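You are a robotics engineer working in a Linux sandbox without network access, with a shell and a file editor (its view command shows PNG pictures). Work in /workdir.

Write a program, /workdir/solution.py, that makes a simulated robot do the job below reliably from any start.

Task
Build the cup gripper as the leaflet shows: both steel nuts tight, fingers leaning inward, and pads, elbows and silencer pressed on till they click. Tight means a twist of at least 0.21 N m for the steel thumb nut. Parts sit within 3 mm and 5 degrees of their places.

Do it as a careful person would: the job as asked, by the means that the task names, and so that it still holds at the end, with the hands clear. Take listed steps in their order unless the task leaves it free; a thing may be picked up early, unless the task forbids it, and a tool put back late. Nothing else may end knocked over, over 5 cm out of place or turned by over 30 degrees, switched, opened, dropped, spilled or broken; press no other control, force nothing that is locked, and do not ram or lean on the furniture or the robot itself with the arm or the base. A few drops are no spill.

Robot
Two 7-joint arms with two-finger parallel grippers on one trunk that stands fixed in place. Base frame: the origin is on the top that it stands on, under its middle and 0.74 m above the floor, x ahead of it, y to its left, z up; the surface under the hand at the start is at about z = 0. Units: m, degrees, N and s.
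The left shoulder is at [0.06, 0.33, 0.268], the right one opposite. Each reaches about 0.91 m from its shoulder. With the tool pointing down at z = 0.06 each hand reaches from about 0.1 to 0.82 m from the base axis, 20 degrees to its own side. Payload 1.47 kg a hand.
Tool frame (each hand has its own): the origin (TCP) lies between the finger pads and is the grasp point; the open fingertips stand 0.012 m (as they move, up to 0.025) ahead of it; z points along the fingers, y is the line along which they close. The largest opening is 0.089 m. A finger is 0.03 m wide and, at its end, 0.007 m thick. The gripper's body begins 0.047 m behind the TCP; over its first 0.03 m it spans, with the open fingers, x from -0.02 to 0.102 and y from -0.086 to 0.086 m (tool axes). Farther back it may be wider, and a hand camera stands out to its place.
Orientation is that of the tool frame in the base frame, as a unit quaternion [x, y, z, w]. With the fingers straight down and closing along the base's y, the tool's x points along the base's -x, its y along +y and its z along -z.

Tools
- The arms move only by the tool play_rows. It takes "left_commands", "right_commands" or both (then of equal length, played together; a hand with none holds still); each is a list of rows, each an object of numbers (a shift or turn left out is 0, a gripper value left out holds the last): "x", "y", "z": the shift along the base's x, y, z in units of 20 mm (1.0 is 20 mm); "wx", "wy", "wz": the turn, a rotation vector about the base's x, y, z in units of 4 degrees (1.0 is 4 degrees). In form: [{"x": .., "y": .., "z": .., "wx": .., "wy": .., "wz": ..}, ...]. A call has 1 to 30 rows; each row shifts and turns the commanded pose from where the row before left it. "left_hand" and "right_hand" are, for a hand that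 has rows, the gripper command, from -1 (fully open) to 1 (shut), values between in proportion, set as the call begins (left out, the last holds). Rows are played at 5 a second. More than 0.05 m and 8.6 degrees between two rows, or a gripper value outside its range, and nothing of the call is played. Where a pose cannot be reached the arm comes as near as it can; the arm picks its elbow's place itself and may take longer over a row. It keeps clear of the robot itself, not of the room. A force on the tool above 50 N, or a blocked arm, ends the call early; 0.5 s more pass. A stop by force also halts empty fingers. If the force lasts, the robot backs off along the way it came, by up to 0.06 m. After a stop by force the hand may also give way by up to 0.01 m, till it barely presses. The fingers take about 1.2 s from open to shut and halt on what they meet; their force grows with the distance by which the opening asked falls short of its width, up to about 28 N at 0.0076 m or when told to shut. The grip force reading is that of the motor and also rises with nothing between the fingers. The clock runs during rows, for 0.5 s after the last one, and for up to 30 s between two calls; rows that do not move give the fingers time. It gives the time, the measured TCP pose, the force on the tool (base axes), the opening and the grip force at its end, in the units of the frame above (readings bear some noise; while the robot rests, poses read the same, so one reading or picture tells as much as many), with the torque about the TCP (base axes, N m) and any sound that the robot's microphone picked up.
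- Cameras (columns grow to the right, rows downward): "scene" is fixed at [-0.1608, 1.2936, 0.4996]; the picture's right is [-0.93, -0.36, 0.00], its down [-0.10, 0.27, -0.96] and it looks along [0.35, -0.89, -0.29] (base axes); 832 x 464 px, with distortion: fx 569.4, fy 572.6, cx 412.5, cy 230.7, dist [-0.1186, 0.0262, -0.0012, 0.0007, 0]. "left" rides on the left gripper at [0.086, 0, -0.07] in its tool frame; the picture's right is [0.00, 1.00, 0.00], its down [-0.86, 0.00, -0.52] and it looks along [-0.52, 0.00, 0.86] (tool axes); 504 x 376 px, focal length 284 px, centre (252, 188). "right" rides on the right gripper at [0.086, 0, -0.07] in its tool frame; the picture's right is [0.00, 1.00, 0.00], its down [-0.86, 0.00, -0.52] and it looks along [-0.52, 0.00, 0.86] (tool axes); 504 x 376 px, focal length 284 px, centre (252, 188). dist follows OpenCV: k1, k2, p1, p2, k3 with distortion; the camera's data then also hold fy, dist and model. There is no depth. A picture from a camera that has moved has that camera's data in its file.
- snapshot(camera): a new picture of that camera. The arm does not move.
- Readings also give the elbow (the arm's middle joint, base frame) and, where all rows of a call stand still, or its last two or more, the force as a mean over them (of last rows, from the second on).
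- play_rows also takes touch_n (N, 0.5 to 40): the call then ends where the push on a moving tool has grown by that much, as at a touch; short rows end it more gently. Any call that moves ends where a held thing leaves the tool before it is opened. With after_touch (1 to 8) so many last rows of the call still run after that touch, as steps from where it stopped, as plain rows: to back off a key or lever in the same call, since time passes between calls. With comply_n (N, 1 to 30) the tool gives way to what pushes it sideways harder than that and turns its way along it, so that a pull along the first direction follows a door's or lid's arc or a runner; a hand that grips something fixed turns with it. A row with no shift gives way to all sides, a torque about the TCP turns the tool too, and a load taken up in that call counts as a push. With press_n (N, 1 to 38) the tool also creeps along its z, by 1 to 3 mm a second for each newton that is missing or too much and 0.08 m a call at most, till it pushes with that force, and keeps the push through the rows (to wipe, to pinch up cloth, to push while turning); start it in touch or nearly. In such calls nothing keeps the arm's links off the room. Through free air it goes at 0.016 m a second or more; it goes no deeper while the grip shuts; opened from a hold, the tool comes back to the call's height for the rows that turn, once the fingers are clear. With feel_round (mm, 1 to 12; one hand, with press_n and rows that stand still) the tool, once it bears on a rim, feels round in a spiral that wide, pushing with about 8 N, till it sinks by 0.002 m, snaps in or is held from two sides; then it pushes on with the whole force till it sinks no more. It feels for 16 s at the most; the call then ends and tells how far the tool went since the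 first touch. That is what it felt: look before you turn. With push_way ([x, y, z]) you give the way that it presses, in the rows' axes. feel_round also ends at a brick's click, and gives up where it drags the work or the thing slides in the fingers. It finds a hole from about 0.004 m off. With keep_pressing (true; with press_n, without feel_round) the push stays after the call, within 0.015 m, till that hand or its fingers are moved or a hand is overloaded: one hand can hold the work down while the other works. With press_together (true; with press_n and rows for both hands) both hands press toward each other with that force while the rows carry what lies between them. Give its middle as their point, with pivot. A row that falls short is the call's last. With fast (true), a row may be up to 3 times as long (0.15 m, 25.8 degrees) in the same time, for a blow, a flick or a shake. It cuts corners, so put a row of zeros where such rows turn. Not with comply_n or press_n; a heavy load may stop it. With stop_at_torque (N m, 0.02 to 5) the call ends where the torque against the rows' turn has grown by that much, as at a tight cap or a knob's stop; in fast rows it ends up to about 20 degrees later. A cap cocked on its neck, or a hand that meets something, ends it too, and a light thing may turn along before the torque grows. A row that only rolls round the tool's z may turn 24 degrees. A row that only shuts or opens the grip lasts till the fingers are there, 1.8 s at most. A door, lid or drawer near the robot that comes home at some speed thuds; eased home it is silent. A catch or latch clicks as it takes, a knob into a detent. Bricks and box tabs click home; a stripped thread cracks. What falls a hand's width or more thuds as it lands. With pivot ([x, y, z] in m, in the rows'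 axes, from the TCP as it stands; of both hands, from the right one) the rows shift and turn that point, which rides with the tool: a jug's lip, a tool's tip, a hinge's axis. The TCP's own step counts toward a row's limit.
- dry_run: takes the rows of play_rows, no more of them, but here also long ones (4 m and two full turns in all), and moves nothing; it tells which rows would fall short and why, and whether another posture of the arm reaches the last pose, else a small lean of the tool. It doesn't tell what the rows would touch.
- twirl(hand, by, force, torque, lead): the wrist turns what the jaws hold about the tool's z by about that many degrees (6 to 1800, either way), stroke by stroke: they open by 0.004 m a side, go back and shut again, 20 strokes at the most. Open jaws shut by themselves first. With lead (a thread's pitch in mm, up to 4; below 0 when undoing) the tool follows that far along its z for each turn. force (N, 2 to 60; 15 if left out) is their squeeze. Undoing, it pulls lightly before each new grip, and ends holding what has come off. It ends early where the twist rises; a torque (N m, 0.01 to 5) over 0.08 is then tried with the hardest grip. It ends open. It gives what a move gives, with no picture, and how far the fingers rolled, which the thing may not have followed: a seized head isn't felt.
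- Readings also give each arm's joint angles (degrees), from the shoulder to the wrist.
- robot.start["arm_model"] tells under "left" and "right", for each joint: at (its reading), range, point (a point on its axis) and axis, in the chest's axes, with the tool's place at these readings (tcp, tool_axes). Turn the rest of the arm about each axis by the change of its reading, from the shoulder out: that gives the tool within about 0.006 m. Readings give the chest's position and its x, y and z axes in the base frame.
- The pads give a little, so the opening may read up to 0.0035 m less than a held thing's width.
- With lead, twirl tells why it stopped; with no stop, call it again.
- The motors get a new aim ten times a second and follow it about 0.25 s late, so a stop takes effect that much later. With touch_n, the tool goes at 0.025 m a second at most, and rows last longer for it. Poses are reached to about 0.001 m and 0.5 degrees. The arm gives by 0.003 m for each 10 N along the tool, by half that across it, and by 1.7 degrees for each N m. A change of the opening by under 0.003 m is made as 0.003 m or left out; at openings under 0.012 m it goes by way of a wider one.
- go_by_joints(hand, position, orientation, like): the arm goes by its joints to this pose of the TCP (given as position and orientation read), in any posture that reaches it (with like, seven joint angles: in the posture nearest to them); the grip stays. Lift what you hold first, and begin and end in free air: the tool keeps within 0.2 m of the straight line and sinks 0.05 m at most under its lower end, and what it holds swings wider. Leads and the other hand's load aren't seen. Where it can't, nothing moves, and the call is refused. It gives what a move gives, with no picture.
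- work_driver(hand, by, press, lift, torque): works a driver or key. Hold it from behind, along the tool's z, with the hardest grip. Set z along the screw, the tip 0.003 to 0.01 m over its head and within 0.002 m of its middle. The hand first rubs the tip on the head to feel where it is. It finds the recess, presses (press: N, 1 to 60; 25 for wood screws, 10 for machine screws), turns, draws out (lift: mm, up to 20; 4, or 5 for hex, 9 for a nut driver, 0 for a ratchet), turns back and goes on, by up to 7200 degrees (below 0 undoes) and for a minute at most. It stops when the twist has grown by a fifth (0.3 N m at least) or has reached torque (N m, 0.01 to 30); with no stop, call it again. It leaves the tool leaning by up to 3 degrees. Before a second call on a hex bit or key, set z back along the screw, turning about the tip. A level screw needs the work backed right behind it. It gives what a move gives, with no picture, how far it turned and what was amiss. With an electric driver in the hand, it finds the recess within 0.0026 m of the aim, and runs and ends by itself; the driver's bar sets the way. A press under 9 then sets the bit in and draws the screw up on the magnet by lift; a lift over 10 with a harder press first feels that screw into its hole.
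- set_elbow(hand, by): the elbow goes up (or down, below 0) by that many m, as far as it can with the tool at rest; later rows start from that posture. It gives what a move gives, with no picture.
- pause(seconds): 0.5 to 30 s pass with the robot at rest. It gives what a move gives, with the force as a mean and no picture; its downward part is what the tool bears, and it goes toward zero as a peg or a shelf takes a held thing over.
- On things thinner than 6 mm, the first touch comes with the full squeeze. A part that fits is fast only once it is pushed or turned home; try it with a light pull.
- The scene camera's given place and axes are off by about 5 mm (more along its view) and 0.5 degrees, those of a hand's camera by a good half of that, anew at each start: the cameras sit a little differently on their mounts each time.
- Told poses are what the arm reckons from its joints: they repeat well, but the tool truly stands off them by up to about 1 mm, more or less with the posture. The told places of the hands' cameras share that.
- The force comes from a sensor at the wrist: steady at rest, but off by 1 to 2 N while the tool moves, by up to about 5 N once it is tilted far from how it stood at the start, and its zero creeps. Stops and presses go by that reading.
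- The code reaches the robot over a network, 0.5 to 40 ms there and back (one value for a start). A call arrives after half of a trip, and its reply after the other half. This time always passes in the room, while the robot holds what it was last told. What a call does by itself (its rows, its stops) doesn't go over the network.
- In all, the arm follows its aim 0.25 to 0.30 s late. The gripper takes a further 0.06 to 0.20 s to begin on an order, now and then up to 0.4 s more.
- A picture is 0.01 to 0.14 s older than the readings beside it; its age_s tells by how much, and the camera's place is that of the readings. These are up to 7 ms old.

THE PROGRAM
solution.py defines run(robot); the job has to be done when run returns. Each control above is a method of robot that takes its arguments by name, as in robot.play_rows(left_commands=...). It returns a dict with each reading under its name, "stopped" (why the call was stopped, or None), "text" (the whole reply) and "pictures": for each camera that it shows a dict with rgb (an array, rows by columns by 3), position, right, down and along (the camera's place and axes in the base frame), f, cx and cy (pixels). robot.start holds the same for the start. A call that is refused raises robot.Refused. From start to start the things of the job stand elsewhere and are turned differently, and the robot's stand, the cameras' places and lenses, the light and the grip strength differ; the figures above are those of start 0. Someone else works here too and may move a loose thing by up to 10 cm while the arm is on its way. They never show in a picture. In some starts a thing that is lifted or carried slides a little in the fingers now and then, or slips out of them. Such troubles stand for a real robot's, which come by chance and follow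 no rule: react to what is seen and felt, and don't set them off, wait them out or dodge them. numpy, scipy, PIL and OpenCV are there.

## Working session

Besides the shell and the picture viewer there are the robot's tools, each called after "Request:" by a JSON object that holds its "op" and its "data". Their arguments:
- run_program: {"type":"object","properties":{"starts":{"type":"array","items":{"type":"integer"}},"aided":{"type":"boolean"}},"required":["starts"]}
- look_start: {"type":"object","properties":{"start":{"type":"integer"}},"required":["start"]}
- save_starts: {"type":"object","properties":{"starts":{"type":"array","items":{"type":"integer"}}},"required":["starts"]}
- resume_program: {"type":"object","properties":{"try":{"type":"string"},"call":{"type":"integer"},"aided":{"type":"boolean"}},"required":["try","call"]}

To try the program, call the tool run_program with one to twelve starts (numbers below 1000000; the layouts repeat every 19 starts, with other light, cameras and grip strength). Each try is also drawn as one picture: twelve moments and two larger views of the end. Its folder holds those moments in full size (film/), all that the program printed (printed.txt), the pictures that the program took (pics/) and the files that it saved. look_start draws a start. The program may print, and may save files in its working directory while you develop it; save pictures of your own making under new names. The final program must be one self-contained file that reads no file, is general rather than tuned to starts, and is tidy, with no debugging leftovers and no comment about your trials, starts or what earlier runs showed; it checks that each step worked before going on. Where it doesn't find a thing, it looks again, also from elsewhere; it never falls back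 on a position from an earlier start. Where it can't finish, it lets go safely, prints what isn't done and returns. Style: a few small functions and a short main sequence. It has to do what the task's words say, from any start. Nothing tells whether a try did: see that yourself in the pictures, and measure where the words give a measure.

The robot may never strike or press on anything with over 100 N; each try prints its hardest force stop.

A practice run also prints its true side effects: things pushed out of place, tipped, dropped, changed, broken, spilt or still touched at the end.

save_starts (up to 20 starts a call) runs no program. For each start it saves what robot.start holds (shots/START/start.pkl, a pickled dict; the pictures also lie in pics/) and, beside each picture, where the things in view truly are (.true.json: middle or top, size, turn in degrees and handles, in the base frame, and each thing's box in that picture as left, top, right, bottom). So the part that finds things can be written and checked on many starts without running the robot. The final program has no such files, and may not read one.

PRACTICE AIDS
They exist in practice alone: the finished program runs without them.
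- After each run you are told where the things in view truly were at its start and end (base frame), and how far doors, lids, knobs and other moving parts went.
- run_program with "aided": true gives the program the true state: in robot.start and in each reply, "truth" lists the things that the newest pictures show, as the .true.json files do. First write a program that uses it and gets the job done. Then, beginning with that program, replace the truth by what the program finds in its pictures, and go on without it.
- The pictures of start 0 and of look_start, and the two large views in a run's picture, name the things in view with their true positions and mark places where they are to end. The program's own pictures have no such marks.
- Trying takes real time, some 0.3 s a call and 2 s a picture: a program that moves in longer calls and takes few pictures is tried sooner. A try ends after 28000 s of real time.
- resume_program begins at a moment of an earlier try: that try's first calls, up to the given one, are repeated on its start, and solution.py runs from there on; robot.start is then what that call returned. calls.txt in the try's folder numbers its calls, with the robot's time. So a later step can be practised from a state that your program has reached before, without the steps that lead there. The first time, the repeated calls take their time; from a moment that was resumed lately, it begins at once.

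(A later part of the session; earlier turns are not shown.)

```bash
cd /workdir; cat src/d_motion.py src/e_bench.py
```

```text
# ---------------------------------------------------------------- moving

ROW_KEYS = ('x', 'y', 'z', 'wx', 'wy', 'wz')
FULL_GAP = 89
HOME_JOINTS = [-5, -29, -34, 121, -16, 85, 16]
TIGHT = 60                 # what a pose costs that leaves the hand next to no room
HAND_MARKS = np.array([(0, 0, -0.06), (0.05, 0, -0.08), (0, 0, -0.2), (0, 0, -0.3)])


def rows_along(poses, step, turn):
    """Rows of at most step m and turn degrees that lead through the poses."""
    rows = []
    for a, b in itertools.pairwise(poses):
        shift, rotation = b[:3, 3] - a[:3, 3], turn_between(a, b)
        count = int(max(np.linalg.norm(shift) / step, np.linalg.norm(rotation) / turn)) + 1
        rows += [dict(zip(ROW_KEYS, (np.r_[shift / 0.02, rotation / 4] / count).tolist()))] * count
    return rows


class Arm:
    """One arm. Its ways are laid out in polar coordinates round its base: radius, azimuth, height,
    the wrist's twist (0 with the camera outward) and the tool's lean about the radius and across it."""

    def __init__(self, robot, side):
        self.robot, self.side, self.reply = robot, side, robot.start
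        self.inward = -1 if side == 'left' else 1
        self.base = np.array([0.06, -0.33 * self.inward, 0])
        self.home = self.unpolar((0.36, -50 * self.inward, 0.34, 0, 0, 0))
        picture = robot.start['pictures'][side]
        axes = Rotation.from_matrix(np.c_[picture['right'], picture['down'], picture['along']])
        self.mount = inv(self.pose) @ frame(picture['position'], axes.as_rotvec(degrees=True))
        self.load = self.held = self.origin = None     # the thing in the fingers, its pose among them, where it lay
        self.clicked, self.goal = False, self.home
        self.shunned = []                              # the goals that have brought it trouble

    @property
    def pose(self):
        turn = Rotation.from_quat(self.reply[self.side + '_orientation'])
        return frame(self.reply[self.side + '_position'], turn.as_rotvec(degrees=True))

    @property
    def opening(self):
        return self.reply[self.side + '_opening']

    @property
    def force(self):
        return np.array(self.reply[self.side + '_wrist_force'])

    @property
    def askew(self):
        """Whether the elbow has drifted sideways, as it does bit by bit in straight moves."""
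        _, pitch, roll, *_ = self.reply[self.side + '_joint angles']
        return pitch < -40 or abs(roll) > 42

    def wrist(self, pose):
        """Points on the wrist in the tool frame; that of a leaning hand hangs below the tool's axis, toward the base."""
        leans = pose[2, 2] > -0.97
        return WRIST + 0.076 * leans * unit(apply(inv(pose), self.base) * (1, 1, 0))

    def polar(self, pose):
        offset, pointing = pose[:3, 3] - self.base, pose[:3, 2]
        lean = unit(np.cross(-Z, pointing)) * np.degrees(np.arccos(np.clip(-pointing[2], -1, 1)))
        twist = wrap(heading(-(frame(turn=-lean) @ pose)[:3, 0]) - heading(offset) + 180)
        return np.array([np.hypot(*offset[:2]), heading(offset), offset[2], twist, *apply(spin(-heading(offset)), lean)[:2]])

    def unpolar(self, polar):
        radius, azimuth, z, twist, *lean = polar
        return frame(self.base, azimuth * Z) @ frame((radius, 0, z), (*lean, 0)) @ spin(twist - 180) @ DOWN

    def sweep(self, stations):
        """Poses some 2 cm apart along a way through the stations."""
        poses = stations[:1]
        for a, b in itertools.pairwise(map(self.polar, stations)):
            count = int(abs((b - a) / (0.02, 3, 0.04, 8, 8, 8)).max()) + 1
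            poses += [self.unpolar(a + (b - a) * k / count) for k in range(1, count + 1)]
        return poses

    def strain(self, pose):
        """How near the pose is to the ends of the arm's range, or to the robot itself; infinite beyond them."""
        radius, _, _, twist, _, inward_lean = self.polar(pose)
        reach = np.linalg.norm((apply(pose, -0.28 * Z) - self.base)[:2])     # of the wrist
        shares = np.array([(reach - 0.44) / 0.262, twist / 172])
        if abs(shares).max() >= 1:
            return np.inf
        columns = np.array([self.base, self.base * (1, -1, 1), (0, 0, 0)])   # its own base, the other's and the mast
        own, other, mast = np.linalg.norm((apply(pose, HAND_MARKS)[:, None] - columns)[..., :2], axis=2).min(0)
        cramped = max(90 * (0.18 - min(own, mast)), 250 * (0.21 - other), 400 * (0.212 - reach))
        straight = -inward_lean - 100 * max(radius - 0.2, 0.1)     # a hand in line with the forearm swings the elbow out
        return 2 * (shares ** 6).sum() + max(0, cramped, straight)

    def reaches(self, poses):
        """Whether the arm can follow the poses."""
        marks = [poses[round(i)] for i in np.linspace(0, len(poses) - 1, min(len(poses), 30))]
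        try:
            reply = self.robot.dry_run(**{self.side + '_commands': rows_along([self.pose, *marks], 1, 180)})
        except self.robot.Refused:
            return False
        return 'fall short' not in reply['text']

    def play(self, poses, step=0.04, still=1, **options):
        """Moves through the poses; returns why it stopped early, or None."""
        rows = rows_along([self.pose, *poses], step, 8) + [{}] * still
        for first in range(0, len(rows), 30):
            self.reply = self.robot.play_rows(**{self.side + '_commands': rows[first:first + 30]}, **options)
            self.clicked |= bool(re.search('heard:.*(snap|click)', self.reply['text']))
            if 'out of reach' in self.reply['text']:
                return f'the {self.side} arm fell short of its aim'
            if self.reply['stopped']:
                return self.reply['stopped']

    def go(self, *poses):
        """Moves through the poses in free air."""
        if stopped := self.play(poses):
            raise Trouble(stopped)

    def go_home_by_joints(self):
        """Goes home into a fresh posture, with the elbow up."""
        if self.pose[2, 3] < 0.3:
            self.play([shifted(self.pose, (0.3 - self.pose[2, 3]) * Z)])
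        turn = Rotation.from_matrix(self.home[:3, :3]).as_quat()
        with suppress(self.robot.Refused):
            self.reply = self.robot.go_by_joints(hand=self.side, position=self.home[:3, 3].tolist(),
                                                 orientation=turn.tolist(), like=HOME_JOINTS)

    def sink(self, point, goal, heights, touch=4):
        """Lowers a point of the tool frame to these heights over the goal, each time taking out what it has
        strayed; True if it ends on a touch. It does not turn, as the wrist has play."""
        for height in heights:
            shift = goal + height * Z - apply(self.pose, point)
            if stopped := self.play([shifted(self.pose, shift)], step=0.004, touch_n=touch):
                if 'force' not in stopped:
                    raise Trouble(stopped)
                return True
        return False

    def set_gap(self, gap):
        """Brings the fingers gap mm apart; 0 grips."""
        self.play([], still=1 if gap == 0 else 2, **{self.side + '_hand': float(np.clip(1 - 2 * gap / 88.8, -1, 1))})
        for _ in range(4):
            before = self.opening
            self.play([])
            if abs(self.opening - before) < 0.4 * MM:
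                break

    def look(self):
        return View(self, self.robot.snapshot(camera=self.side)['pictures'][self.side])


class Ground:
    """The heights that a hand has to stay above, widened by four margins, and the wall that it has to stay before."""

    def __init__(self, things, clutter, fringe, wall):
        sure = np.maximum(heights(things), clutter)
        self.tops, self.wall = np.maximum(sure, fringe), wall
        self.layers = [cv2.dilate(tops, disc(cells)) for tops, cells in ((self.tops, 7), (self.tops, 4), (sure, 2), (sure, 1))]

    def dip(self, tool, cloud, layer=0):
        """How deep points of the tool frame lie in the ground; those far from the fingertips count lower."""
        points = apply(tool, cloud)
        return (self.layers[layer][cell_of(points)] - points[:, 2] + 0.05 * np.maximum(-cloud[:, 2], 0)).max()

    def overreach(self, tool, cloud):
        return max(0, apply(tool, cloud)[:, 0].max() - self.wall)

    def crowding(self, arm, tool, gap):
        """0 where the hand has ample room, more where it has little, infinite where it would touch."""
        cloud = np.r_[hand_shape(gap).cloud, arm.wrist(tool)]
        if self.overreach(tool, cloud):
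            return np.inf
        return next((cost for layer, cost in enumerate((0, 1, 3, TIGHT)) if self.dip(tool, cloud, layer) < -0.3 * MM), np.inf)

    def route(self, arm, start, goal, cloud):
        """Poses from start to goal that pass between the robot and the wall, and 2.5 cm over all that is on the way."""
        porches = [shifted(pose, max(0, 0.26 - pose[0, 3]) * X) for pose in (start, goal)]
        near = np.linalg.norm(start[:3, 3] - goal[:3, 3]) < 0.06 and np.linalg.norm(turn_between(start, goal)) < 30
        poses = arm.sweep([start, goal] if near else [start, *porches, goal])
        clouds = [np.r_[cloud, arm.wrist(pose)] for pose in poses]
        poses = [shifted(pose, -self.overreach(pose, points) * X) for pose, points in zip(poses, clouds)]
        levels = maximum_filter1d([pose[2, 3] + self.dip(pose, points) + 0.025 for pose, points in zip(poses, clouds)], 5)
        levels = np.maximum(levels, [pose[2, 3] for pose in poses])
        levels = np.minimum(np.maximum.accumulate(levels), np.maximum.accumulate(levels[::-1])[::-1])
        return [shifted(pose, (level - pose[2, 3]) * Z) for pose, level in zip(poses, levels)] + [goal]


# ---------------------------------------------------------------- keeping track of the bench

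LOOKOUTS = [(0.40, -50, 0), (0.40, -18, 0), (0.40, 14, 0), (0.42, 44, 0), (0.42, 72, 0),
            (0.36, 70, 140), (0.34, 38, 140), (0.34, 5, 140), (0.34, -30, 140)]     # radius, azimuth, twist
LOOKALIKES = [PISTON], [PAD], [ELBOW], [JAW, NUT, SILENCER, FINGER]
MOUNT_PLAY = (0.3, 0.3, 0.3, 0.4, 0.4, 0.4)
IN_SEAT = (1, 1, 0.7, 0.2, 0.2, 1)


def levelled(pose, z=0.0):
    return frame((*pose[:2, 3], z), heading(pose[:3, 0]) * Z)


def cloud_of(gap, part=None, held=None):
    """Points on the hand and on what it holds, in the tool frame."""
    hand = hand_shape(gap).cloud
    return hand if part is None else np.r_[hand, apply(held, part.kind.shape.cloud)]


def fringe(things):
    """Heights to allow for to both sides of the job's parts, where others' things may stand unseen."""
    sides = [thing.middle[1] for thing in things if thing.kind is not LEAFLET]
    return np.float32(0.1) * ((CELLS[..., 1] < min(sides) - 0.065) | (CELLS[..., 1] > max(sides) + 0.065))


class Bench:
    """The two arms, and what is known of the things before them."""

    def __init__(self, robot):
        self.robot, self.arms = robot, [Arm(robot, 'left'), Arm(robot, 'right')]
        self.stand, self.things = Thing(STAND, np.eye(4)), []
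        self.built = []        # the housing and the parts that sit on it, in order
        self.clutter = self.fringe = np.zeros(CELLS.shape[:2], 'float32')
        self.surveys, self.wall = 0, np.inf

    def loose(self, kind):
        return [part for part in of_kind(self.things, kind) if part not in self.built]

    def ground(self, without=None, stand=False):
        things = [thing for thing in self.things + [self.stand] * stand if thing is not without]
        return Ground(things, self.clutter, self.fringe, self.wall)

    def travel(self, arm, goal):
        cloud, arm.goal = cloud_of(round(arm.opening / MM), arm.load, arm.held), goal
        arm.go(*self.ground(arm.load).route(arm, arm.pose, goal, cloud))

    def park(self, arm):
        if arm.askew or not close(arm.pose, arm.home):
            with suppress(Trouble):
                self.travel(arm, arm.home)
            arm.go_home_by_joints()

    def look_round(self, arm):
        """Pictures from above all round the arm; each survey takes them from other places."""
        offset, views = (0, -14, -7)[self.surveys % 3], []
        arm.set_gap(FULL_GAP)
        for radius, azimuth, twist in LOOKOUTS:
            lookout = arm.unpolar((radius + offset / 400, (azimuth + offset) * arm.inward, 0.31, twist * arm.inward, 0, 0))
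            arm.go(*arm.sweep([arm.pose, lookout @ spin(15, Y)]))
            views.append(arm.look())
        arm.go(*arm.sweep([arm.pose, arm.home]))
        return views

    def survey(self, step):
        """Looks over the whole bench, and finds the things that are not where they were known."""
        for arm in self.arms:
            self.park(arm)
        rounds = [self.look_round(arm) for arm in self.arms]
        if not self.surveys:
            for views in rounds:
                aim_at_fingers(views)
        plan, known = Plan(rounds[0] + rounds[1]), [self.stand]
        self.surveys += 1
        if self.built:
            self.find_anew(plan, known, step)
        else:
            self.find_all(plan, known)
        self.things = known[1:]
        self.clutter, self.wall = plan.clutter(known), discover_wall(plan.views, known)

    def find_all(self, plan, known):
        """Finds the things as they are laid out."""
        for kinds in [HOUSING], [COVER]:
            discover(kinds, plan, known)
        refine({**dict.fromkeys(known[1:], ON_BENCH), **dict.fromkeys(self.arms, MOUNT_PLAY)}, plan.views)
        known += discover_leaflets(plan.views)
        for kinds in LOOKALIKES:
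            discover(kinds, plan, known)
        self.built = of_kind(known, HOUSING)
        if self.built:
            self.fringe = fringe(known[1:])

    def find_anew(self, plan, known, step):
        """Checks the known things, and finds those that have fallen or been moved; one may be in the step's slot."""
        self.track_housing(best_views(plan.views, self.built[0].middle), 0.12)
        for thing in self.things:
            if thing in self.built or thing.kind is LEAFLET or self.confirm(thing, best_views(plan.views, thing.middle)):
                known.append(thing)
        for kind in itertools.chain([COVER], *LOOKALIKES):
            for _ in range(kind.count - len(of_kind(known, kind))):
                known += recover(kind, plan, known, self.fringe, [step.slot(self)] if kind is step.kind else [])

    def confirm(self, part, views):
        """Corrects a loose part's pose by the views; False if they do not show it there."""
        if not views:
            return False
        before = part.middle
        refine({part: ON_BENCH}, views, others=self.things)
        rival = search(part.kind, part.kind.downs + part.kind.tumbles, part.middle, part.kind.shape.radius, views)
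        worth = [support(fit, views) * fit.score ** 0.5 for fit in (rival, part)]
        if worth[0] > worth[1] * (1 if close(rival.pose, part.pose) else 1.2):
            part.pose, part.score = rival.pose, rival.score
        return credit(part, views, shade=1) > 0.17 and np.linalg.norm(part.middle - before) < 0.015

    def put_housing(self, pose):
        """Gives the housing a new pose; what sits on it goes along."""
        motion = pose @ inv(self.built[0].pose)
        for part in self.built:
            part.pose = motion @ part.pose

    def fit_housing(self, start, guide, views):
        """Moves the housing from start till the guide, itself or a part on it, fits the views; returns the score."""
        self.put_housing(start)
        before = guide.pose
        refine({guide: ON_BENCH}, views, (5, 4, 3, 2, 2, 1.5), self.things)
        motion, guide.pose = guide.pose @ inv(before), before
        self.put_housing(motion @ start)
        return guide.score

    def track_housing(self, views, span=0.012):
        """Corrects the housing's pose by the views. Where it fits poorly it may have been shifted by up to span,
        or the cover hides most of it."""
        known, fits = levelled(self.built[0].pose), []
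        if self.fit_housing(known, self.built[0], views) > 0.4:
            return
        starts, guides = (known, self.seek_housing(known, views, span)), self.built[:1] + of_kind(self.built, COVER)
        for start, guide in itertools.product(starts, guides):
            if self.fit_housing(start, guide, views) > 0.25:
                fits.append((sum(support(part, views, self.things) for part in self.built), self.built[0].pose))
        self.put_housing(max(fits, key=lambda fit: fit[0])[1] if fits else known)
        if not fits:
            raise Trouble('the housing is not where it was')

    def seek_housing(self, known, views, span):
        """The pose within span at which the housing and what sits on it fit the views best."""
        step, tries = max(span / 24, 1.5 * MM), []
        shifts = lattice(span, span, 0, step=step)
        for yaw in np.arange(-span, span, step) * 500:
            self.put_housing(known @ spin(yaw))
            matches = sum(view.match(part, shifts, step, self.things) for part in self.built for view in views)
            tries.append((matches.max(), shifted(known @ spin(yaw), shifts[matches.argmax()])))
        return max(tries, key=lambda fit: fit[0])[1]

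    def track_load(self, arm, view):
        """Corrects the pose of the part in the fingers: it may have slid down, and an elbow may have turned."""
        part, slides, tries = arm.load, np.outer(np.arange(-12, 4, 0.5) * MM, Z), []
        play = 16 if part.kind is ELBOW else 0.1
        for yaw in np.arange(-play, play, 2):
            part.pose = arm.pose @ arm.held @ spin(yaw)
            matches = view.match(part, slides, MM, self.things) - abs(slides[:, 2]) / 2
            tries.append((matches.max(), shifted(part.pose, slides[matches.argmax()])))
        part.pose = max(tries, key=lambda fit: fit[0])[1]
        refine({part: (0.1, 0.1, 1, 0.1, 0.1, play)}, [view], (3, 2, 1.5, 1.5), self.things)
        arm.held = inv(arm.pose) @ part.pose
```

```bash
cd /workdir; cat dev/debug.py; cat dev/mkdrop.sh; cat dev/drop2.py; cat dev/h.py; ls runs | tail -20
```

```text
# ---- development instrumentation (never part of the final program)
import pickle as _pk, time as _time, traceback as _tb
_LOG = open('log.txt', 'w', buffering=1); _ST = dict(n=0, robot=None, bench=None, pending=None, t=0, dry=0, truth=None)
np.set_printoptions(precision=1, suppress=True, linewidth=200)
def _log(*a): print(f"[{_ST['t']:6.1f} c{_ST.get('calls',0)}]", *a, file=_LOG)
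def _draw(v, things):
    k = 2; a = cv2.resize(v.rgb[:, :, ::-1], None, fx=k, fy=k, interpolation=cv2.INTER_CUBIC); a = (255 * a.clip(0, 1) ** 0.7).astype('uint8')
    for t in things:
        if t.kind in (LEAFLET, STAND): continue
        for p in v.outline(t, things)[1]:
            if abs(p).max() < 2000: cv2.circle(a, tuple(int(q) for q in ((p + 0.5) * k - 0.5) * 16), 10, (0, 0, 255), -1, cv2.LINE_AA, 4)
    return a
def _flush():
    if _ST['pending']:
        n, v, raw = _ST['pending']; _ST['pending'] = None; b = _ST['bench']
        if v.tool[2, 3] < 0.29: cv2.imwrite(f'v{n:03d}.jpg', _draw(v, b.things), [1, 88])
        raw.update(things=[(t.kind.name, t.pose, t.score) for t in b.things], built=[b.things.index(t) for t in b.built if t in b.things], mount=v.arm.mount, held_after=v.arm.held)
        _pk.dump(raw, open(f'v{n:03d}.pkl', 'wb'))
class _Spy:
    def __init__(s, r): s._r = r; s.start = r.start; s.Refused = r.Refused
    def __getattr__(s, name):
        def call(**kw):
            if name != 'dry_run': _flush()
            else: _ST['dry'] += 1
            rep = getattr(s._r, name)(**kw); _ST['t'] = rep.get('time_s', _ST['t']); _ST['calls'] = _ST.get('calls', 0) + 1
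            if name == 'snapshot': _ST['pic'] = rep['pictures'][kw['camera']]; _ST['truth'] = rep.get('truth')
            for sd in 'left', 'right':
                if sd + '_elbow' in rep and name != 'dry_run' and (sd + '_commands' in kw or kw.get('hand') == sd):
                    if rep[sd + '_elbow'][2] < 0.42 and rep[sd + '_joint angles'][1] < -30 and rep['time_s'] > _ST.get('el', 0) + 5: _ST['el'] = rep['time_s']; _log('    ELBOW', name, sd, rep[sd + '_elbow'], rep[sd + '_joint angles'])
            opts = {k: v for k, v in kw.items() if not k.endswith(('commands', '_hand'))}
            extra = [l for l in rep['text'].split('\n') if not l.startswith(('time_s', 'left_', 'right_', 'chest', 'head pan', 'left joints', 'right joints', 'truth', 'hardest press', 'stops so far'))]
            if name not in ('dry_run', 'snapshot', 'go_by_joints') and (set(opts) - {'touch_n'} or rep['stopped'] or extra):
                side = kw.get('hand') or ('left' if 'left_commands' in kw else 'right')
                _log('   ', name, opts if name != 'twirl' else '', 'pos', np.array(rep[side + '_position']) * 1000, 'F', rep[side + '_wrist_force'], *(['M', rep[side + '_moment']] if name == 'twirl' else []), 'open', rep[side + '_opening'], '|', ' / '.join(extra)[:420])
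            return rep
        return call
_look = Arm.look
def _look2(arm):
    v = _look(arm); _ST['n'] += 1
    _ST['pending'] = (_ST['n'], v, dict(side=arm.side, pic=_ST['pic'], tool=v.tool, opening=arm.opening, truth=_ST['truth'], held=arm.held if arm.load else None, load=arm.load and arm.load.kind.name))
    return v
Arm.look = _look2
def _wrap(owner, name, before=None, after=None):
    get, put = (owner.get, owner.__setitem__) if isinstance(owner, dict) else (lambda n: getattr(owner, n), lambda n, f: setattr(owner, n, f))
    f = get(name)
    if f is None: return
    def g(*a, **k):
        memo = before(*a, **k) if before else None
        try: out = f(*a, **k)
        except Trouble as e: _log('TROUBLE in', name, e); raise
        after and after(memo, out, *a, **k); return out
    put(name, g)
def _d(a, b): return f'{(b[:3,3]-a[:3,3])*1000} {turn_between(a,b)}'
G = globals()
_wrap(Bench, '__init__', after=lambda m, o, b, r: _ST.update(bench=b))
_wrap(Bench, 'survey', after=lambda m, o, b, s: _log('survey', f'wall {b.wall:.3f}', ' '.join(f'{t.kind.name[:4]}({t.middle[0]*1000:.0f},{t.middle[1]*1000:.0f} {t.score:.2f}{" STRAY" * t.stray})' for t in b.things if t not in b.built[1:])))
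_wrap(Bench, 'confirm', lambda b, p, v, **k: p.pose, lambda m, o, b, p, v, **k: len(v) <= 2 and _log(f"  v{_ST['n']} confirm", p.kind.name, o, f'{p.score:.2f}', _d(m, p.pose)))
_wrap(Bench, 'track_housing', lambda b, *a: b.built[0].pose, lambda m, o, b, *a: _log(f"  v{_ST['n']} housing {b.built[0].score:.2f}", _d(m, b.built[0].pose), f'z {b.built[0].pose[2,3]*1000:.1f}'))
_wrap(G, 'is_on', after=lambda m, o, b, a, s: _log('  is_on', o, (a.pose @ a.held - s.slot(b))[:3, 3] * 1000))
_wrap(G, 'let_go', lambda a: a.load and _log('  release', (a.pose @ a.held - a.load.pose)[:3, 3] * 1000, np.array(a.reply[a.side + '_joint angles']).round().astype(int), 'elbow'))
_wrap(Bench, 'seek_housing', after=lambda *a: _log('  SEEK housing'))
_wrap(Bench, 'track_load', lambda b, a, v: a.held, lambda m, o, b, a, v: _log(f"  v{_ST['n']} load {a.load.score:.2f}", _d(m, a.held)))
_wrap(G, 'choose_move', lambda *a: (_time.process_time(), _ST['dry']), lambda m, o, *a: _log('move', o[0].kind.name, o[0].middle * 1000, o[1].arm.side, 'FINAL' if apart(o[1].target, a[2]) < MM else ('ROUGH' if o[1].hold.rough else 'stage') + f' {o[1].target[:3,3]*1000} up={upright(o[1].target)}', f'w{o[1].hold.width} pitch {np.degrees(np.arcsin((o[0].pose @ o[1].hold.tool)[2, 0])):.0f} skew {o[1].hold.skew:.0f} cost {o[1].cost:.1f}', 'pick', o[1].arm.polar(o[0].pose @ o[1].hold.tool) * [1000, 1, 1000, 1, 1, 1], 'place', o[1].arm.polar(o[1].target @ inv(o[1].hold.held)) * [1000, 1, 1000, 1, 1, 1], f"{_time.process_time()-m[0]:.0f}s {_ST['dry']-m[1]} dry"))
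_wrap(G, 'pick_up', after=lambda m, o, b, p, mv: _log('  picked', o, f'opening {mv.arm.opening*1000:.1f}', np.array(mv.arm.reply[mv.arm.side + '_joint angles']).round().astype(int), 'elbow'))
_wrap(G, 'aim', after=lambda m, o, b, a, s: _log('  seat', o[:3, 3] * 1000, f'parent {b.built[s.parent].score:.2f}'))
_wrap(G, 'install', lambda b, s: _log('=====', s.name), lambda m, o, b, s: _log('  done', o, s.name, *([f'{b.built[-1].score:.2f}', (b.built[-1].pose - s.ideal(b))[:3, 3] * 1000, f'yaw {(turn_between(s.ideal(b), b.built[-1].pose)[2] + 90) % 180 - 90:.1f}' if s.kind.sweep else ''] if b.built else [])))
for _n in ('engage', 'set_down', 'clear_hands'): _wrap(G, _n)
_run = run
def run(robot):
    try: _run(_Spy(robot))
    except Exception: _log(_tb.format_exc()); print(_tb.format_exc()[-150:])
    _flush()
#!/bin/sh
# mkdrop.sh "(3,)" LAST LIMIT SEED
cd /workdir; sed "s/, WHICH, LAST, LIMIT/, $1, $2, $3/; s/SEED/$4/" dev/drop2.py > dev/drop_x.py; ./build.sh dev drop_x

# ---- forced drops over or beside the housing (development only)
_engage0, _dropped, _WHICH, _LAST, _LIMIT = engage, [], WHICH, LAST, LIMIT
_rng = None
def engage(bench, arm, step, target):
    global _rng
    _rng = _rng or np.random.default_rng(int(bench.robot.start['pictures']['left']['rgb'].sum()) + SEED)
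    if STEPS.index(step) in _WHICH and _dropped.count(step) < (2 if step.kind is COVER else 1):
        _dropped.append(step)
        rim = bench.ground(arm.load).dip(target, arm.load.kind.shape.cloud, 2)
        way = bench.ground(arm.load).route(arm, arm.pose, above(target @ inv(arm.held), rim + 0.025), cloud_of(round(arm.opening / MM), arm.load, arm.held))
        room = cv2.distanceTransform((heights(bench.built) == 0).astype('uint8'), cv2.DIST_L2, 5) * CELL
        ok = [i for i in range(len(way) - 2) if room[cell_of(way[i + 1][:3, 3])] < (0.07 if step.kind is COVER else 0.035)]
        i = _rng.choice(ok) if ok else max(len(way) - 3, 0)
        arm.go(*way[:i + 1]); _log('DROP', step.name, apply(inv(bench.built[0].pose), (arm.pose @ arm.held)[:3, 3]) * 1000)
        arm.play(way[i + 1:i + 3], step=0.012, **{arm.side + '_hand': float(1 - 2 * (arm.opening / MM + 6) / 88.8)})
        arm.play([], still=5); arm.go(above(arm.pose, 0.03)); arm.set_gap(0)
        _ST['watch'] = step; _ST['fails'] = 4 - _LIMIT
        raise Trouble('forced drop')
    return _engage0(bench, arm, step, target)
_survey0 = Bench.survey
def _survey(b, step):
    n0 = _ST['n']; _ST['fails'] = _ST.get('fails', 0) + 1
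    if _ST['fails'] > 4: raise _GiveUp()
    try: _survey0(b, step)
    finally:
        if _ST.get('watch'):
            _flush(); name = _ST['watch'].kind.name; T = {}
            for n in range(n0 + 1, _ST['n'] + 1):
                for t in _pk.load(open(f'v{n:03d}.pkl', 'rb'))['truth'] or []:
                    if t['name'].endswith(name): T[tuple(t['centre'])] = t
            _log('TRUTH', f'v{n0 + 1}', name, ' | '.join(f"{apply(inv(b.built[0].pose), t['centre']) * 1000} tilt {t['tilt']} yaw {t['yaw']}" for t in T.values()))
            _ST['watch'] = None
Bench.survey = _survey
class _GiveUp(Exception): pass
_install0 = install
def install(bench, step):
    n = STEPS.index(step); _ST['fails'] = 0
    if n > _LAST: return False
    if step.parent and bench.built[step.parent] not in bench.things: ok = False
    else:
        try: ok = _install0(bench, step)
        except _GiveUp: ok = False
    _log('RESULT', step.name, ok)
    if not ok and n not in (0, 3):
        with suppress(Trouble): clear_hands(bench)
        if len(bench.built) <= n + 1: bench.built.append(Thing(step.kind, step.ideal(bench)))
        if len(of_kind(bench.things, step.kind)) < step.kind.count: step.kind.count -= 1
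        return True
    return ok
"""harness for forced-drop scenes"""
import sys; _a=sys.argv; sys.argv=['x']
src=open('/workdir/dev/scene.py').read(); exec(src[:src.index("if __name__")]); sys.argv=_a
COUNTS={k:k.count for k in K.values()}
ALL=[s for p in ('030_*','031_*','032_*','033_*') for s in scenes(p)]
def tag(s): return f"{s[0][14:].replace('_start',':')}:{s[1]}:{s[2]}"
def setup(s):
    run,n0,name=s; views,D,T=scene(run,n0); known,built,t=fallen(name,D,T)
    b=Bench.__new__(Bench); b.things=known; b.built=built; b.stand=Thing(STAND,np.eye(4)); b.surveys=1
    first=[Thing(K[k],p,s) for k,p,s in load(f'{run}/v019.pkl')['things']]
    b.fringe=fringe(first); b.wall=built[0].pose[0,3]+0.433; b.clutter=np.zeros(CELLS.shape[:2],'float32')
    # keep only things that the truth bears out
    ok=lambda k: k.kind in (LEAFLET,HOUSING) or any(NAMES.get(x['name']) is k.kind and np.linalg.norm(k.middle-x['centre'])<(0.03 if k in built else 0.009) for x in T)
    b.things=[k for k in known if ok(k)]; b.built=[k for k in built if ok(k)]
    try: b.track_housing(best_views(views,built[0].middle),0.12)
    except Trouble: pass
    c=[x for x in T if NAMES.get(x['name']) is K[name] and not any(k.kind is K[name] and np.linalg.norm(k.middle-x['centre'])<0.009 for k in b.things)]
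    return b,views,K[name],c
032_start78
032_start92
032_start94
032_start96
033_start38
033_start44
033_start46
033_start47
033_start48
033_start49
033_start50
033_start51
034_start44
034_start46
034_start48
034_start54
034_start59
034_start60
034_start64
034_start94
```

```bash
cd /workdir; cut -c1-220 runs/034_start60/log.txt | grep -v "^ *play" | head -150
```

```text
[   0.0 c0] ===== piston
[  98.2 c50] survey wall 0.691 hous(238,35 0.73) cove(383,21 0.86) leaf(563,-131 0.86) pist(274,233 0.51) pad(156,-40 0.57) pad(163,-117 0.59) elbo(162,226 0.58) elbo(154,112 0.62) jaw(262,-278 0.57) jaw(151,-222 0.63) n
[  98.2 c52] move piston [273.9 233.2  24. ] right FINAL w12 pitch -0 skew 0 cost 0.1 pick [602.4  69.2  58.4   5.3  -0.    0. ] place [414.4  61.7  65.1  -1.7  -0.2  -0.1] 0s 2 dry
[ 137.9 c57]   v19 confirm piston True 0.51 [-0.4  0.2  0.3] [ 0. -0. -0.]
[ 147.0 c64]   picked True opening 12.0 [ 52  34  21  93 -14  56   3] elbow
[ 150.2 c65] DROP piston [ 3.6 -0.1 59.3]
[ 252.4 c122]   v37 housing 0.69 [-0.3 -0.2 -0.4] [-0.1  0.2 -0. ] z 0.8
[ 252.4 c122] survey wall 0.691 hous(237,35 0.69) cove(383,21 0.76) leaf(563,-131 0.86) pad(156,-41 0.72) pad(163,-117 0.71) elbo(162,226 0.60) elbo(154,112 0.61) jaw(262,-278 0.58) jaw(152,-222 0.59) nut(397,-173 0.46) 
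[ 252.4 c122] TRUTH v20 piston [-9.4  1.3 40.2] tilt 61 yaw 63.0
[ 252.4 c124] move piston [247.7  35.6  41.4] left ROUGH [507.8 178.1  12.1] up=False w12 pitch -10 skew 5 cost 62.7 pick [343.2 -59.   66.   62.5  -8.9   4.6] place [443.7 -20.   49.4  23.5  -4.    9.2] 5s 2 dry
[ 295.1 c129]   v38 confirm piston True 0.47 [-0.7 -0.5  0.2] [-0. -0. -1.]
[ 304.0 c136]   picked True opening 12.0 [ 23 -11  32 147  19  49  44] elbow
[ 313.6 c141]     play_rows {'touch_n': 2} pos [477.3 178.3  55.1] F [-0.1, 0.2, 0.2] open 0.012 | stopped in row 2 (left hand): the force on the tool changed by as much as was asked; the commanded pose now lies on the r
[ 313.6 c141]   release [0.4 0.1 5.7] [  5  18  14 125  -1  47  22] elbow
[ 404.0 c191]   v56 housing 0.73 [-0.1  0.1  0. ] [ 0. -0.  0.] z 0.8
[ 404.0 c191] survey wall 0.691 hous(237,35 0.73) cove(383,21 0.81) leaf(563,-131 0.86) pad(156,-41 0.65) pad(163,-117 0.67) elbo(162,226 0.55) elbo(154,112 0.58) jaw(262,-277 0.54) jaw(151,-221 0.60) nut(397,-173 0.48) 
[ 404.0 c193] move piston [467.  178.7  12.2] right stage [480. 190.   0.] up=True w12 pitch 55 skew 0 cost 4.8 pick [632.5  53.3  28.1 -50.9 -42.7 -34.7] place [654.2  52.6  47.8 127.4 -39.8 -30.4] 3s 2 dry
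[ 446.7 c198]   v57 confirm piston True 0.47 [-0.8  0.9 -0.9] [-0.   0.  -0.3]
[ 455.8 c205]   picked True opening 12.0 [ 42  40  28 105 -96  60 130] elbow
[ 468.5 c211]     play_rows {'touch_n': 2} pos [456.2 190.1  51.3] F [0.1, 0.1, 0.3] open 0.012 | stopped in row 2 (right hand): the force on the tool changed by as much as was asked; the commanded pose now lies on the r
[ 468.5 c211]   release [-0.2 -0.   3.3] [ 42  45  28  98 -92  58 -54] elbow
[ 483.1 c219] move piston [480.  190.   23.5] left FINAL w12 pitch -0 skew 0 cost 0.0 pick [442.7 -18.4  57.9   3.4  -0.    0. ] place [354.5 -56.4  64.7  -3.6   0.   -0.1] 0s 2 dry
[ 492.3 c223]   v58 confirm piston True 0.43 [-1.7 -1.   0.2] [-0.  -0.  -0.5]
[ 501.1 c230]   picked True opening 12.0 [ 14   5   4 133   0  41   4] elbow
[ 505.3 c232]   v59 load 0.55 [ 0.   0.  -1.1] [0.  0.  0.1]
[ 505.3 c232]   v59 housing 0.69 [ 0.1 -0.3 -0.1] [ 0.2  0.  -0.2] z 0.7
[ 505.3 c232]   seat [256.4  34.4   6.7] parent 0.69
[ 512.4 c237]     play_rows {'touch_n': 4} pos [255.9  34.3  64.2] F [-0.1, -0.4, 0.3] open 0.012 | stopped in row 10 (left hand): the force on the tool changed by as much as was asked; the commanded pose now lies on the
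[ 512.4 c237]   is_on True [ 0.1 -0.4  0.7]
[ 512.4 c237]   release [ 0.1 -0.4  0.7] [ 33  -4  24 152   2  31  -5] elbow
[ 515.7 c241]   v60 housing 0.69 [ 0.  -0.2  0.3] [-0.  -0.1  0.2] z 1.0
[ 515.7 c241]   done True piston 0.33 [-0.4  0.3  0.7] 
[ 515.7 c241] RESULT piston True
[ 515.7 c241] ===== right jaw
[ 515.7 c243] move jaw [ 261.7 -277.4   21.7] left FINAL w22 pitch -0 skew 0 cost 0.8 pick [637.2 -71.4  41.4 133.6   0.    0. ] place [392.4 -60.   64.9 -30.1   0.2   0. ] 0s 2 dry
[ 523.2 c247]   v61 confirm jaw True 0.50 [-0.8 -1.7 -1.5] [ 0.   0.1 -0.1]
[ 535.3 c254]   picked True opening 22.0 [ 62  42  13  82 -10  58 139] elbow
[ 540.1 c255] DROP right jaw [ 10.4 -80.2  88.3]
[ 643.1 c312]   v79 housing 0.70 [ 0.2  0.5 -0.3] [-0.2  0.   0.1] z 0.7
[ 643.1 c312] survey wall 0.691 hous(238,35 0.70) cove(384,21 0.79) leaf(563,-131 0.86) pad(156,-41 0.61) pad(163,-118 0.64) elbo(163,226 0.60) elbo(155,112 0.62) jaw(151,-221 0.63) nut(397,-174 0.52) sile(389,257 0.53) 
[ 643.1 c312] TRUTH v62 jaw [-104.6 -255.7   20.2] tilt 0 yaw 142.0 | [ 87.4 -10.8  15.2] tilt 136 yaw -82.0
[ 643.1 c314] move jaw [344.4  15.6  18.1] left ROUGH [504.2 174.4  31. ] up=False w63 pitch -0 skew 0 cost 64.8 pick [428.4 -47.   37.6  54.2  -0.    0. ] place [464.4 -19.8  35.6  -3.   -0.    0. ] 2s 2 dry
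[ 684.4 c319]   v80 confirm jaw True 0.50 [ 1.2 -0.5 -0.3] [-0.  -0.   0.2]
[ 691.4 c322]     play_rows {'touch_n': 5} pos [352.9  15.9  49.9] F [-0.1, -0.2, 0.2] open 0.0709 | stopped in row 5 (left hand): the force on the tool changed by as much as was asked; the commanded pose now lies on the
[ 691.4 c322] TROUBLE in pick_up the fingers met something on the way down to the jaw
[ 783.5 c371]   v98 housing 0.71 [-0.4  0.1  0.2] [ 0.1  0.1 -0.1] z 0.9
[ 783.5 c371] survey wall 0.691 hous(237,35 0.71) cove(383,21 0.77) leaf(563,-131 0.86) pad(156,-40 0.71) pad(163,-117 0.71) elbo(162,226 0.58) elbo(154,112 0.61) jaw(151,-221 0.60) nut(397,-173 0.45) sile(389,257 0.52) 
[ 783.5 c373] move jaw [344.8  13.4  17.7] right ROUGH [ 309. -280.   31.] up=False w63 pitch -0 skew 0 cost 65.2 pick [451.9  49.7  37.2 -41.4   0.    0. ] place [247.7  10.5  35.6  -2.2   0.    0. ] 3s 2 dry
[ 824.6 c378]   v99 confirm jaw True 0.54 [1.5 0.1 0.2] [-0.   0.   0.2]
[ 831.6 c381]     play_rows {'touch_n': 5} pos [354.7  16.   51.5] F [0.3, 0.0, 0.9] open 0.0709 | stopped in row 4 (right hand): the force on the tool changed by as much as was asked; the commanded pose now lies on the 
[ 831.6 c381] TROUBLE in pick_up the fingers met something on the way down to the jaw
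[ 922.9 c430]   v117 housing 0.73 [ 0.4 -0.1  0.1] [-0.1 -0.1 -0. ] z 1.0
[ 922.9 c430] survey wall 0.691 hous(238,35 0.73) cove(384,21 0.79) leaf(563,-131 0.86) pad(156,-40 0.71) pad(163,-117 0.70) elbo(163,226 0.58) elbo(155,112 0.60) jaw(152,-221 0.61) nut(397,-174 0.53) sile(389,257 0.49) 
[ 922.9 c432] move jaw [345.1  12.   17.9] left ROUGH [475.7 177.3  31. ] up=False w63 pitch -0 skew 0 cost 68.1 pick [ 431.4  -47.3   37.3 -124.5    0.     0. ] place [449.1 -19.7  35.6  -2.1   0.    0. ] 3s 2 dry
[ 964.0 c437]   v118 confirm jaw True 0.33 [-0.9  0.1  0.1] [-0.   0.1 -0.1]
[ 977.1 c444]     play_rows {} pos [351.3  13.3  83. ] F [0.3, 0.1, 0.3] open 0.0456 | stopped in row 3 (left hand): the held thing left the tool; the commanded pose is now the measured one
[ 977.1 c444] TROUBLE in pick_up stopped in row 3 (left hand): the held thing left the tool; the commanded pose is now the measured one
[1072.0 c496]   v136 housing 0.69 [0.1 0.  0. ] [-0. -0.  0.] z 1.0
[1072.0 c496] survey wall 0.691 hous(238,35 0.69) cove(384,21 0.79) leaf(563,-131 0.86) pad(156,-40 0.65) pad(163,-117 0.65) elbo(163,226 0.60) elbo(155,112 0.62) jaw(151,-221 0.65) nut(397,-174 0.52) sile(390,257 0.52) 
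[1072.0 c498] move jaw [345.5   6.3  17.9] right ROUGH [498.  187.9  31.3] up=False w63 pitch 20 skew 1 cost 69.0 pick [444.1  49.4  36.7 -40.7 -13.  -15.2] place [667.8  49.6  35.2 -10.9  -3.8 -19.6] 2s 2 dry
[1113.0 c503]   v137 confirm jaw True 0.45 [ 1.5 -0.7  0.2] [0.  0.  0.6]
[1119.6 c506]     play_rows {'touch_n': 5} pos [351.    5.8  54.1] F [0.3, 0.2, 0.6] open 0.0709 | stopped in row 3 (right hand): the force on the tool changed by as much as was asked; the commanded pose now lies on the 
[1119.6 c506] TROUBLE in pick_up the fingers met something on the way down to the jaw
[1132.8 c511] RESULT right jaw False
[1136.0 c513] ===== left jaw
[1136.0 c515] move jaw [347.    5.4  18.1] left ROUGH [502.  168.2  31.2] up=False w63 pitch 20 skew 1 cost 72.0 pick [435.2 -48.1  36.9  57.4  16.9 -10.8] place [460.1 -19.9  35.2 -30.7 -10.2 -17.2] 2s 2 dry
[1149.5 c520]   v138 confirm jaw True 0.45 [ 0.   0.2 -0.5] [-0.   0.  -0.8]
[1161.3 c527]   picked True opening 63.3 [ 19   5  33 142 -42  30  96] elbow
[1172.7 c534]     play_rows {'touch_n': 2} pos [492.2 173.3  36.8] F [0.3, 0.1, -2.5] open 0.0633 | stopped in row 2 (left hand): the force on the tool changed by as much as was asked; the commanded pose now lies on the 
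[1172.7 c534]   release [-0.4  0.   1.6] [ -7  15  27 144  32   7 -64] elbow
[1264.5 c584]   v156 housing 0.71 [-0.4 -0.3  0.1] [0.  0.1 0. ] z 1.1
[1264.5 c584] survey wall 0.691 hous(237,35 0.71) cove(384,21 0.75) leaf(563,-131 0.86) pad(156,-41 0.67) pad(163,-117 0.71) elbo(162,225 0.59) elbo(154,112 0.58) jaw(151,-222 0.61) nut(397,-173 0.49) sile(389,257 0.51) 
[1264.5 c586] move jaw [ 151.3 -221.5   21.8] right stage [ 298.  -282.5    0. ] up=True w30 pitch -35 skew 0 cost 5.7 pick [144.2  51.5  45.3   0.6  -0.3  35. ] place [244.6  10.9  43.8 -40.9  23.1  26.7] 4s 2 dry
[1306.0 c591]   v157 confirm jaw True 0.46 [ 0.8  0.4 -1. ] [-0.2  0.2  0.3]
[1317.5 c598]   picked True opening 30.0 [ 35 -19  17 161   4  72  -5] elbow
[1331.6 c605]     play_rows {'touch_n': 2} pos [ 299.4 -282.7   45.1] F [-0.6, 0.4, -2.0] open 0.03 | stopped in row 2 (right hand): the force on the tool changed by as much as was asked; the commanded pose now lies on t
[1331.6 c605]   release [-0.8  1.   1. ] [  6   4  -8 148  19  61  14] elbow
[1334.9 c610] move jaw [ 296.  -286.    20.2] right FINAL w22 pitch -0 skew 0 cost 0.4 pick [242.7  11.3  40.   48.7   0.    0. ] place [453.3  64.3  65.   25.7  -0.    0. ] 0s 2 dry
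[1343.3 c614]   v158 confirm jaw True 0.50 [-1.5  0.5 -0.2] [ 0.  -0.  -0.1]
[1355.0 c621]   picked True opening 22.0 [ 16 -33  -6 173  -4  40 -46] elbow
[1358.6 c622] DROP left jaw [ 68.8 -86.2  59.8]
[1460.1 c679]   v176 housing 0.72 [ 0.1  0.1 -0.2] [-0.  -0.1 -0. ] z 0.9
[1460.1 c679] survey wall 0.691 hous(237,35 0.72) cove(384,21 0.81) leaf(563,-131 0.86) pad(156,-41 0.63) pad(163,-117 0.69) elbo(163,226 0.59) elbo(155,112 0.62) nut(397,-173 0.51) sile(389,257 0.47) fing(271,-173 0.58)
[1460.1 c679] TRUTH v159 jaw [ 50.6 -83.7  20. ] tilt 0 yaw 83.0 | [237.5 137.4  12.1] tilt 103 yaw -135.0
[1460.1 c681] move jaw [305.9 -48.9  20.8] left stage [ 338. -138.    0.] up=True w30 pitch 20 skew 0 cost 8.5 pick [448.3 -56.7  43.9  50.2  15.4 -12.8] place [544.  -59.3  43.3 -30.7 -10.2 -17.2] 2s 2 dry
[1502.0 c686]   v177 confirm jaw True 0.60 [ 0.5 -0.5  0. ] [-0.   0.  -0.3]
[1514.6 c693]   picked True opening 30.0 [ 21   6  39 141 -42  29  89] elbow
[1525.8 c700]     play_rows {'touch_n': 2} pos [ 338.4 -137.5   44.4] F [0.3, 0.2, -2.1] open 0.03 | stopped in row 2 (left hand): the force on the tool changed by as much as was asked; the commanded pose now lies on the
[1525.8 c700]   release [0.3 0.2 0.8] [  8  34  46 125 -36  17 -11] elbow
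[1543.2 c708] move jaw [ 334.  -138.    20.2] right FINAL w22 pitch -0 skew 0 cost 0.0 pick [337.9  34.6  40.  -34.6   0.    0. ] place [453.5  64.3  64.8  25.6  -0.1   0. ] 0s 2 dry
[1553.8 c713]   v178 confirm jaw True 0.57 [-0.1  0.9  0.1] [ 0.  -0.   0.1]
[1566.5 c720]   picked True opening 22.0 [ 19 -11  16 155   5  36  31] elbow
[1572.1 c722]   v179 load 0.48 [ 0.   0.  -0.5] [-0.   0.   0.1]
[1572.1 c722]   v179 housing 0.64 [-0.1  0.7  0. ] [0.  0.1 0.2] z 0.9
[1572.1 c722]   seat [256.2  79.4  24.9] parent 0.64
[1578.9 c727]     play_rows {'touch_n': 4} pos [256.7  79.3  64.6] F [0.0, 0.0, -1.0] open 0.022 | stopped in row 8 (right hand): the force on the tool changed by as much as was asked; the commanded pose now lies on the 
[1578.9 c727]   is_on True [ 0.4 -0.   0. ]
[1580.8 c729]   release [0.2 0.5 0.1] [ 37  14  28 131 -11  37 -18] elbow
[1584.1 c733]   v180 housing 0.64 [ 0.3 -0.1  0.2] [ 0.  -0.1 -0.1] z 1.1
[1584.1 c733]   done True left jaw 0.60 [-0.2  1.6  0.3] yaw 0.1
[1584.1 c733] RESULT left jaw True
[1584.1 c733] ===== cover
[1584.1 c735] move cover [383.7  21.    6.7] right FINAL w56 pitch -0 skew 0 cost 0.0 pick [477.5  47.3  24.8  49.8  -0.    0. ] place [414.8  61.7  61.2  28.3  -0.   -0. ] 0s 2 dry
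[1589.9 c739]   v181 confirm cover True 0.74 [0.8 0.7 0.8] [-0.  -0.   0.1]
[1601.0 c746]   picked True opening 56.0 [ 25  16  22 126 -10  39 -42] elbow
[1603.2 c747] DROP cover [ 2.4 -0.2 89.2]
[1706.2 c804]   v199 housing 0.65 [-0.2 -0.5 -0.3] [-0.  -0.1 -0. ] z 0.8
[1706.2 c804] survey wall 0.691 hous(237,35 0.65) leaf(563,-131 0.86) pad(156,-40 0.64) pad(163,-117 0.65) elbo(162,226 0.62) elbo(154,112 0.63) nut(397,-174 0.51) sile(389,257 0.53) fing(271,-174 0.61) fing(411,-276 0.5
[1706.2 c804] TRUTH v182 cover [73.5 -2.7  5.1] tilt 180 yaw 93.0
[1706.2 c806] move cover [328.6  31.7   6.9] left ROUGH [374.   -2.   -0.9] up=True w17 pitch -0 skew 0 cost 65.3 pick [382.1 -41.5  27.9 -45.6   0.    0. ] place [438.5 -40.9  26.2 -46.2   0.    0. ] 1s 2 dry
[1747.7 c811]   v200 confirm cover False 0.30 [ 2.6 17.7 -0.6] [-0.1  0.   1.4]
[1747.7 c811] TROUBLE in pick_up the cover is not where it was
[1842.1 c860]   v218 housing 0.70 [ 0.1 -0.3  0. ] [-0.   0.1  0. ] z 0.8
[1842.1 c860] survey wall 0.691 hous(238,34 0.70) leaf(563,-131 0.86) pad(156,-41 0.70) pad(163,-117 0.70) elbo(163,225 0.60) elbo(155,112 0.61) nut(397,-173 0.47) sile(389,257 0.51) fing(271,-174 0.61) fing(411,-276 0.5
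[1842.1 c862] move cover [337.2 -38.2   6.7] right stage [374.  -38.   -0.9] up=True w56 pitch 55 skew 24 cost 12.9 pick [399.2  45.   28.   72.7  52.5 -16.4] place [ 436.    43.9   26.3 -134.   -39.6   38.1] 1s 2 dry
[1882.6 c867]   v219 confirm cover True 0.77 [0.3 0.6 0.8] [ 0. -0.  0.]
[1893.7 c874]     play_rows {} pos [342.5 -47.6  73.5] F [-0.5, -0.5, 0.6] open 0.0268 | stopped in row 3 (right hand): the held thing left the tool; the commanded pose is now the measured one
[1893.7 c874] TROUBLE in pick_up stopped in row 3 (right hand): the held thing left the tool; the commanded pose is now the measured one
[1988.9 c926]   v237 housing 0.70 [-0.2  0.2 -0. ] [-0. -0.  0.] z 0.8
[1988.9 c926] survey wall 0.691 hous(237,35 0.70) leaf(563,-131 0.86) pad(156,-41 0.73) pad(163,-117 0.71) elbo(163,226 0.59) elbo(155,112 0.62) nut(397,-173 0.47) sile(389,257 0.50) fing(271,-173 0.60) fing(411,-276 0.5
[1988.9 c928] move cover [337.8 -37.5   6.6] left stage [380.  130.   -0.9] up=True w56 pitch 55 skew 0 cost 11.3 pick [470.2 -53.5  27.8 155.7  22.7  50.1] place [377.9 -33.6  26.3  93.6  54.9   3.5] 0s 2 dry
[2030.4 c933]   v238 confirm cover True 0.73 [ 0.2 -0.6  0.4] [0.  0.  0.1]
[2041.5 c940]   picked True opening 56.0 [ 56  59  10  60 -20 115 168] elbow
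[2052.1 c947]     play_rows {'touch_n': 2} pos [375.2 121.6  28.7] F [0.7, -0.6, -2.8] open 0.056 | stopped in row 2 (left hand): the force on the tool changed by as much as was asked; the commanded pose now lies on the 
[2052.1 c947]   release [0.3 0.3 1.1] [ 47  28  12 128 -54  73 159] elbow
[2064.6 c955] move cover [380.  130.    5.9] right FINAL w56 pitch -0 skew 0 cost 0.0 pick [560.4  55.2  24.1   4.8  -0.    0. ] place [414.1  61.7  60.9  28.3  -0.1  -0. ] 0s 2 dry
[2076.3 c960]   v239 confirm cover True 0.69 [0.7 1.6 1.3] [-0.1  0.   0.4]
[2087.4 c967]   picked True opening 56.0 [ 39  30  18 105 -12  47   3] elbow
[2089.4 c968] DROP cover [60.8 51.4 88.9]
[2191.5 c1025]   v257 housing 0.66 [ 0.3  0.2 -0.2] [-0.  -0.1  0. ] z 0.6
[2191.5 c1025] survey wall 0.691 hous(238,35 0.66) leaf(563,-131 0.86) pad(156,-40 0.61) pad(163,-117 0.62) elbo(163,226 0.53) elbo(155,112 0.58) nut(397,-173 0.53) sile(389,257 0.55) fing(271,-173 0.59) fing(411,-276 0.
[2191.5 c1025] TRUTH v240 cover [68.4 44.2  5.3] tilt 180 yaw 84.0
[2191.5 c1027] move cover [324.4  78.8   6.7] left ROUGH [380.  130.   -0.8] up=True w17 pitch -0 skew 0 cost 65.2 pick [356.7 -36.   27.8 -60.2   0.    0. ] place [354.4 -25.4  26.2 -40.8   0.    0. ] 1s 2 dry
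[2232.6 c1032]   v258 confirm cover True 0.70 [ 0.4 -0.4  0.4] [-0.  0. -0.]
[2243.3 c1039]   picked True opening 16.3 [ 34  -5   3 152   0  33 -60] elbow
[2253.0 c1046]     play_rows {'touch_n': 2} pos [380.6 178.5  28.5] F [0.8, 0.1, -2.5] open 0.0163 | stopped in row 2 (left hand): the force on the tool changed by as much as was asked; the commanded pose now lies on the
[2253.0 c1046]   release [0.4 0.1 1.8] [ 26   3  -1 153   1  24 -42] elbow
[2345.0 c1096]   v276 housing 0.70 [-0.2 -0.   0. ] [ 0.   0.1 -0. ] z 0.6
[2345.0 c1096] survey wall 0.691 hous(237,35 0.70) leaf(563,-131 0.86) pad(156,-40 0.72) pad(163,-117 0.70) elbo(163,226 0.62) elbo(154,112 0.61) nut(397,-173 0.48) sile(389,257 0.52) fing(271,-173 0.62) fing(411,-276 0.
[2345.0 c1098] move cover [380.2 130.1   6.5] left FINAL w56 pitch -0 skew 0 cost 0.0 pick [377.5 -32.   24.7 -34.3   0.    0. ] place [354.6 -56.4  60.7 -33.6  -0.1   0. ] 0s 2 dry
[2385.3 c1103]   v277 confirm cover True 0.73 [ 0.2 -0.2  0.5] [ 0.  -0.  -0.1]
[2395.8 c1110]   picked True opening 56.0 [ 28   0   4 148   0  33 -35] elbow
[2399.0 c1112]   v278 load 0.60 [-0.   0.  -0.3] [ 0. -0.  0.]
[2399.0 c1112]   v278 housing 0.74 [-0.6  0.7 -0.7] [ 0.1 -0.  -0.2] z -0.0
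[2399.0 c1112]   seat [255.8  35.4  36. ] parent 0.74
[2405.9 c1117]     play_rows {'touch_n': 4} pos [256.6  35.2  61.1] F [0.6, -1.2, -3.1] open 0.056 | stopped in row 9 (left hand): the force on the tool changed by as much as was asked; the commanded pose now lies on the
[2405.9 c1117]   is_on True [ 0.7 -0.4  2. ]
[2405.9 c1117]   release [ 0.7 -0.4  2. ] [ 40  -3  17 152   2  31 -36] elbow
[2409.2 c1121]   v279 housing 0.50 [ 0.5 -0.3  0.4] [-0.1  0.   0.1] z 0.4
[2409.2 c1121]   done True cover 0.72 [ 0.  -0.1  1. ] yaw -0.2
```

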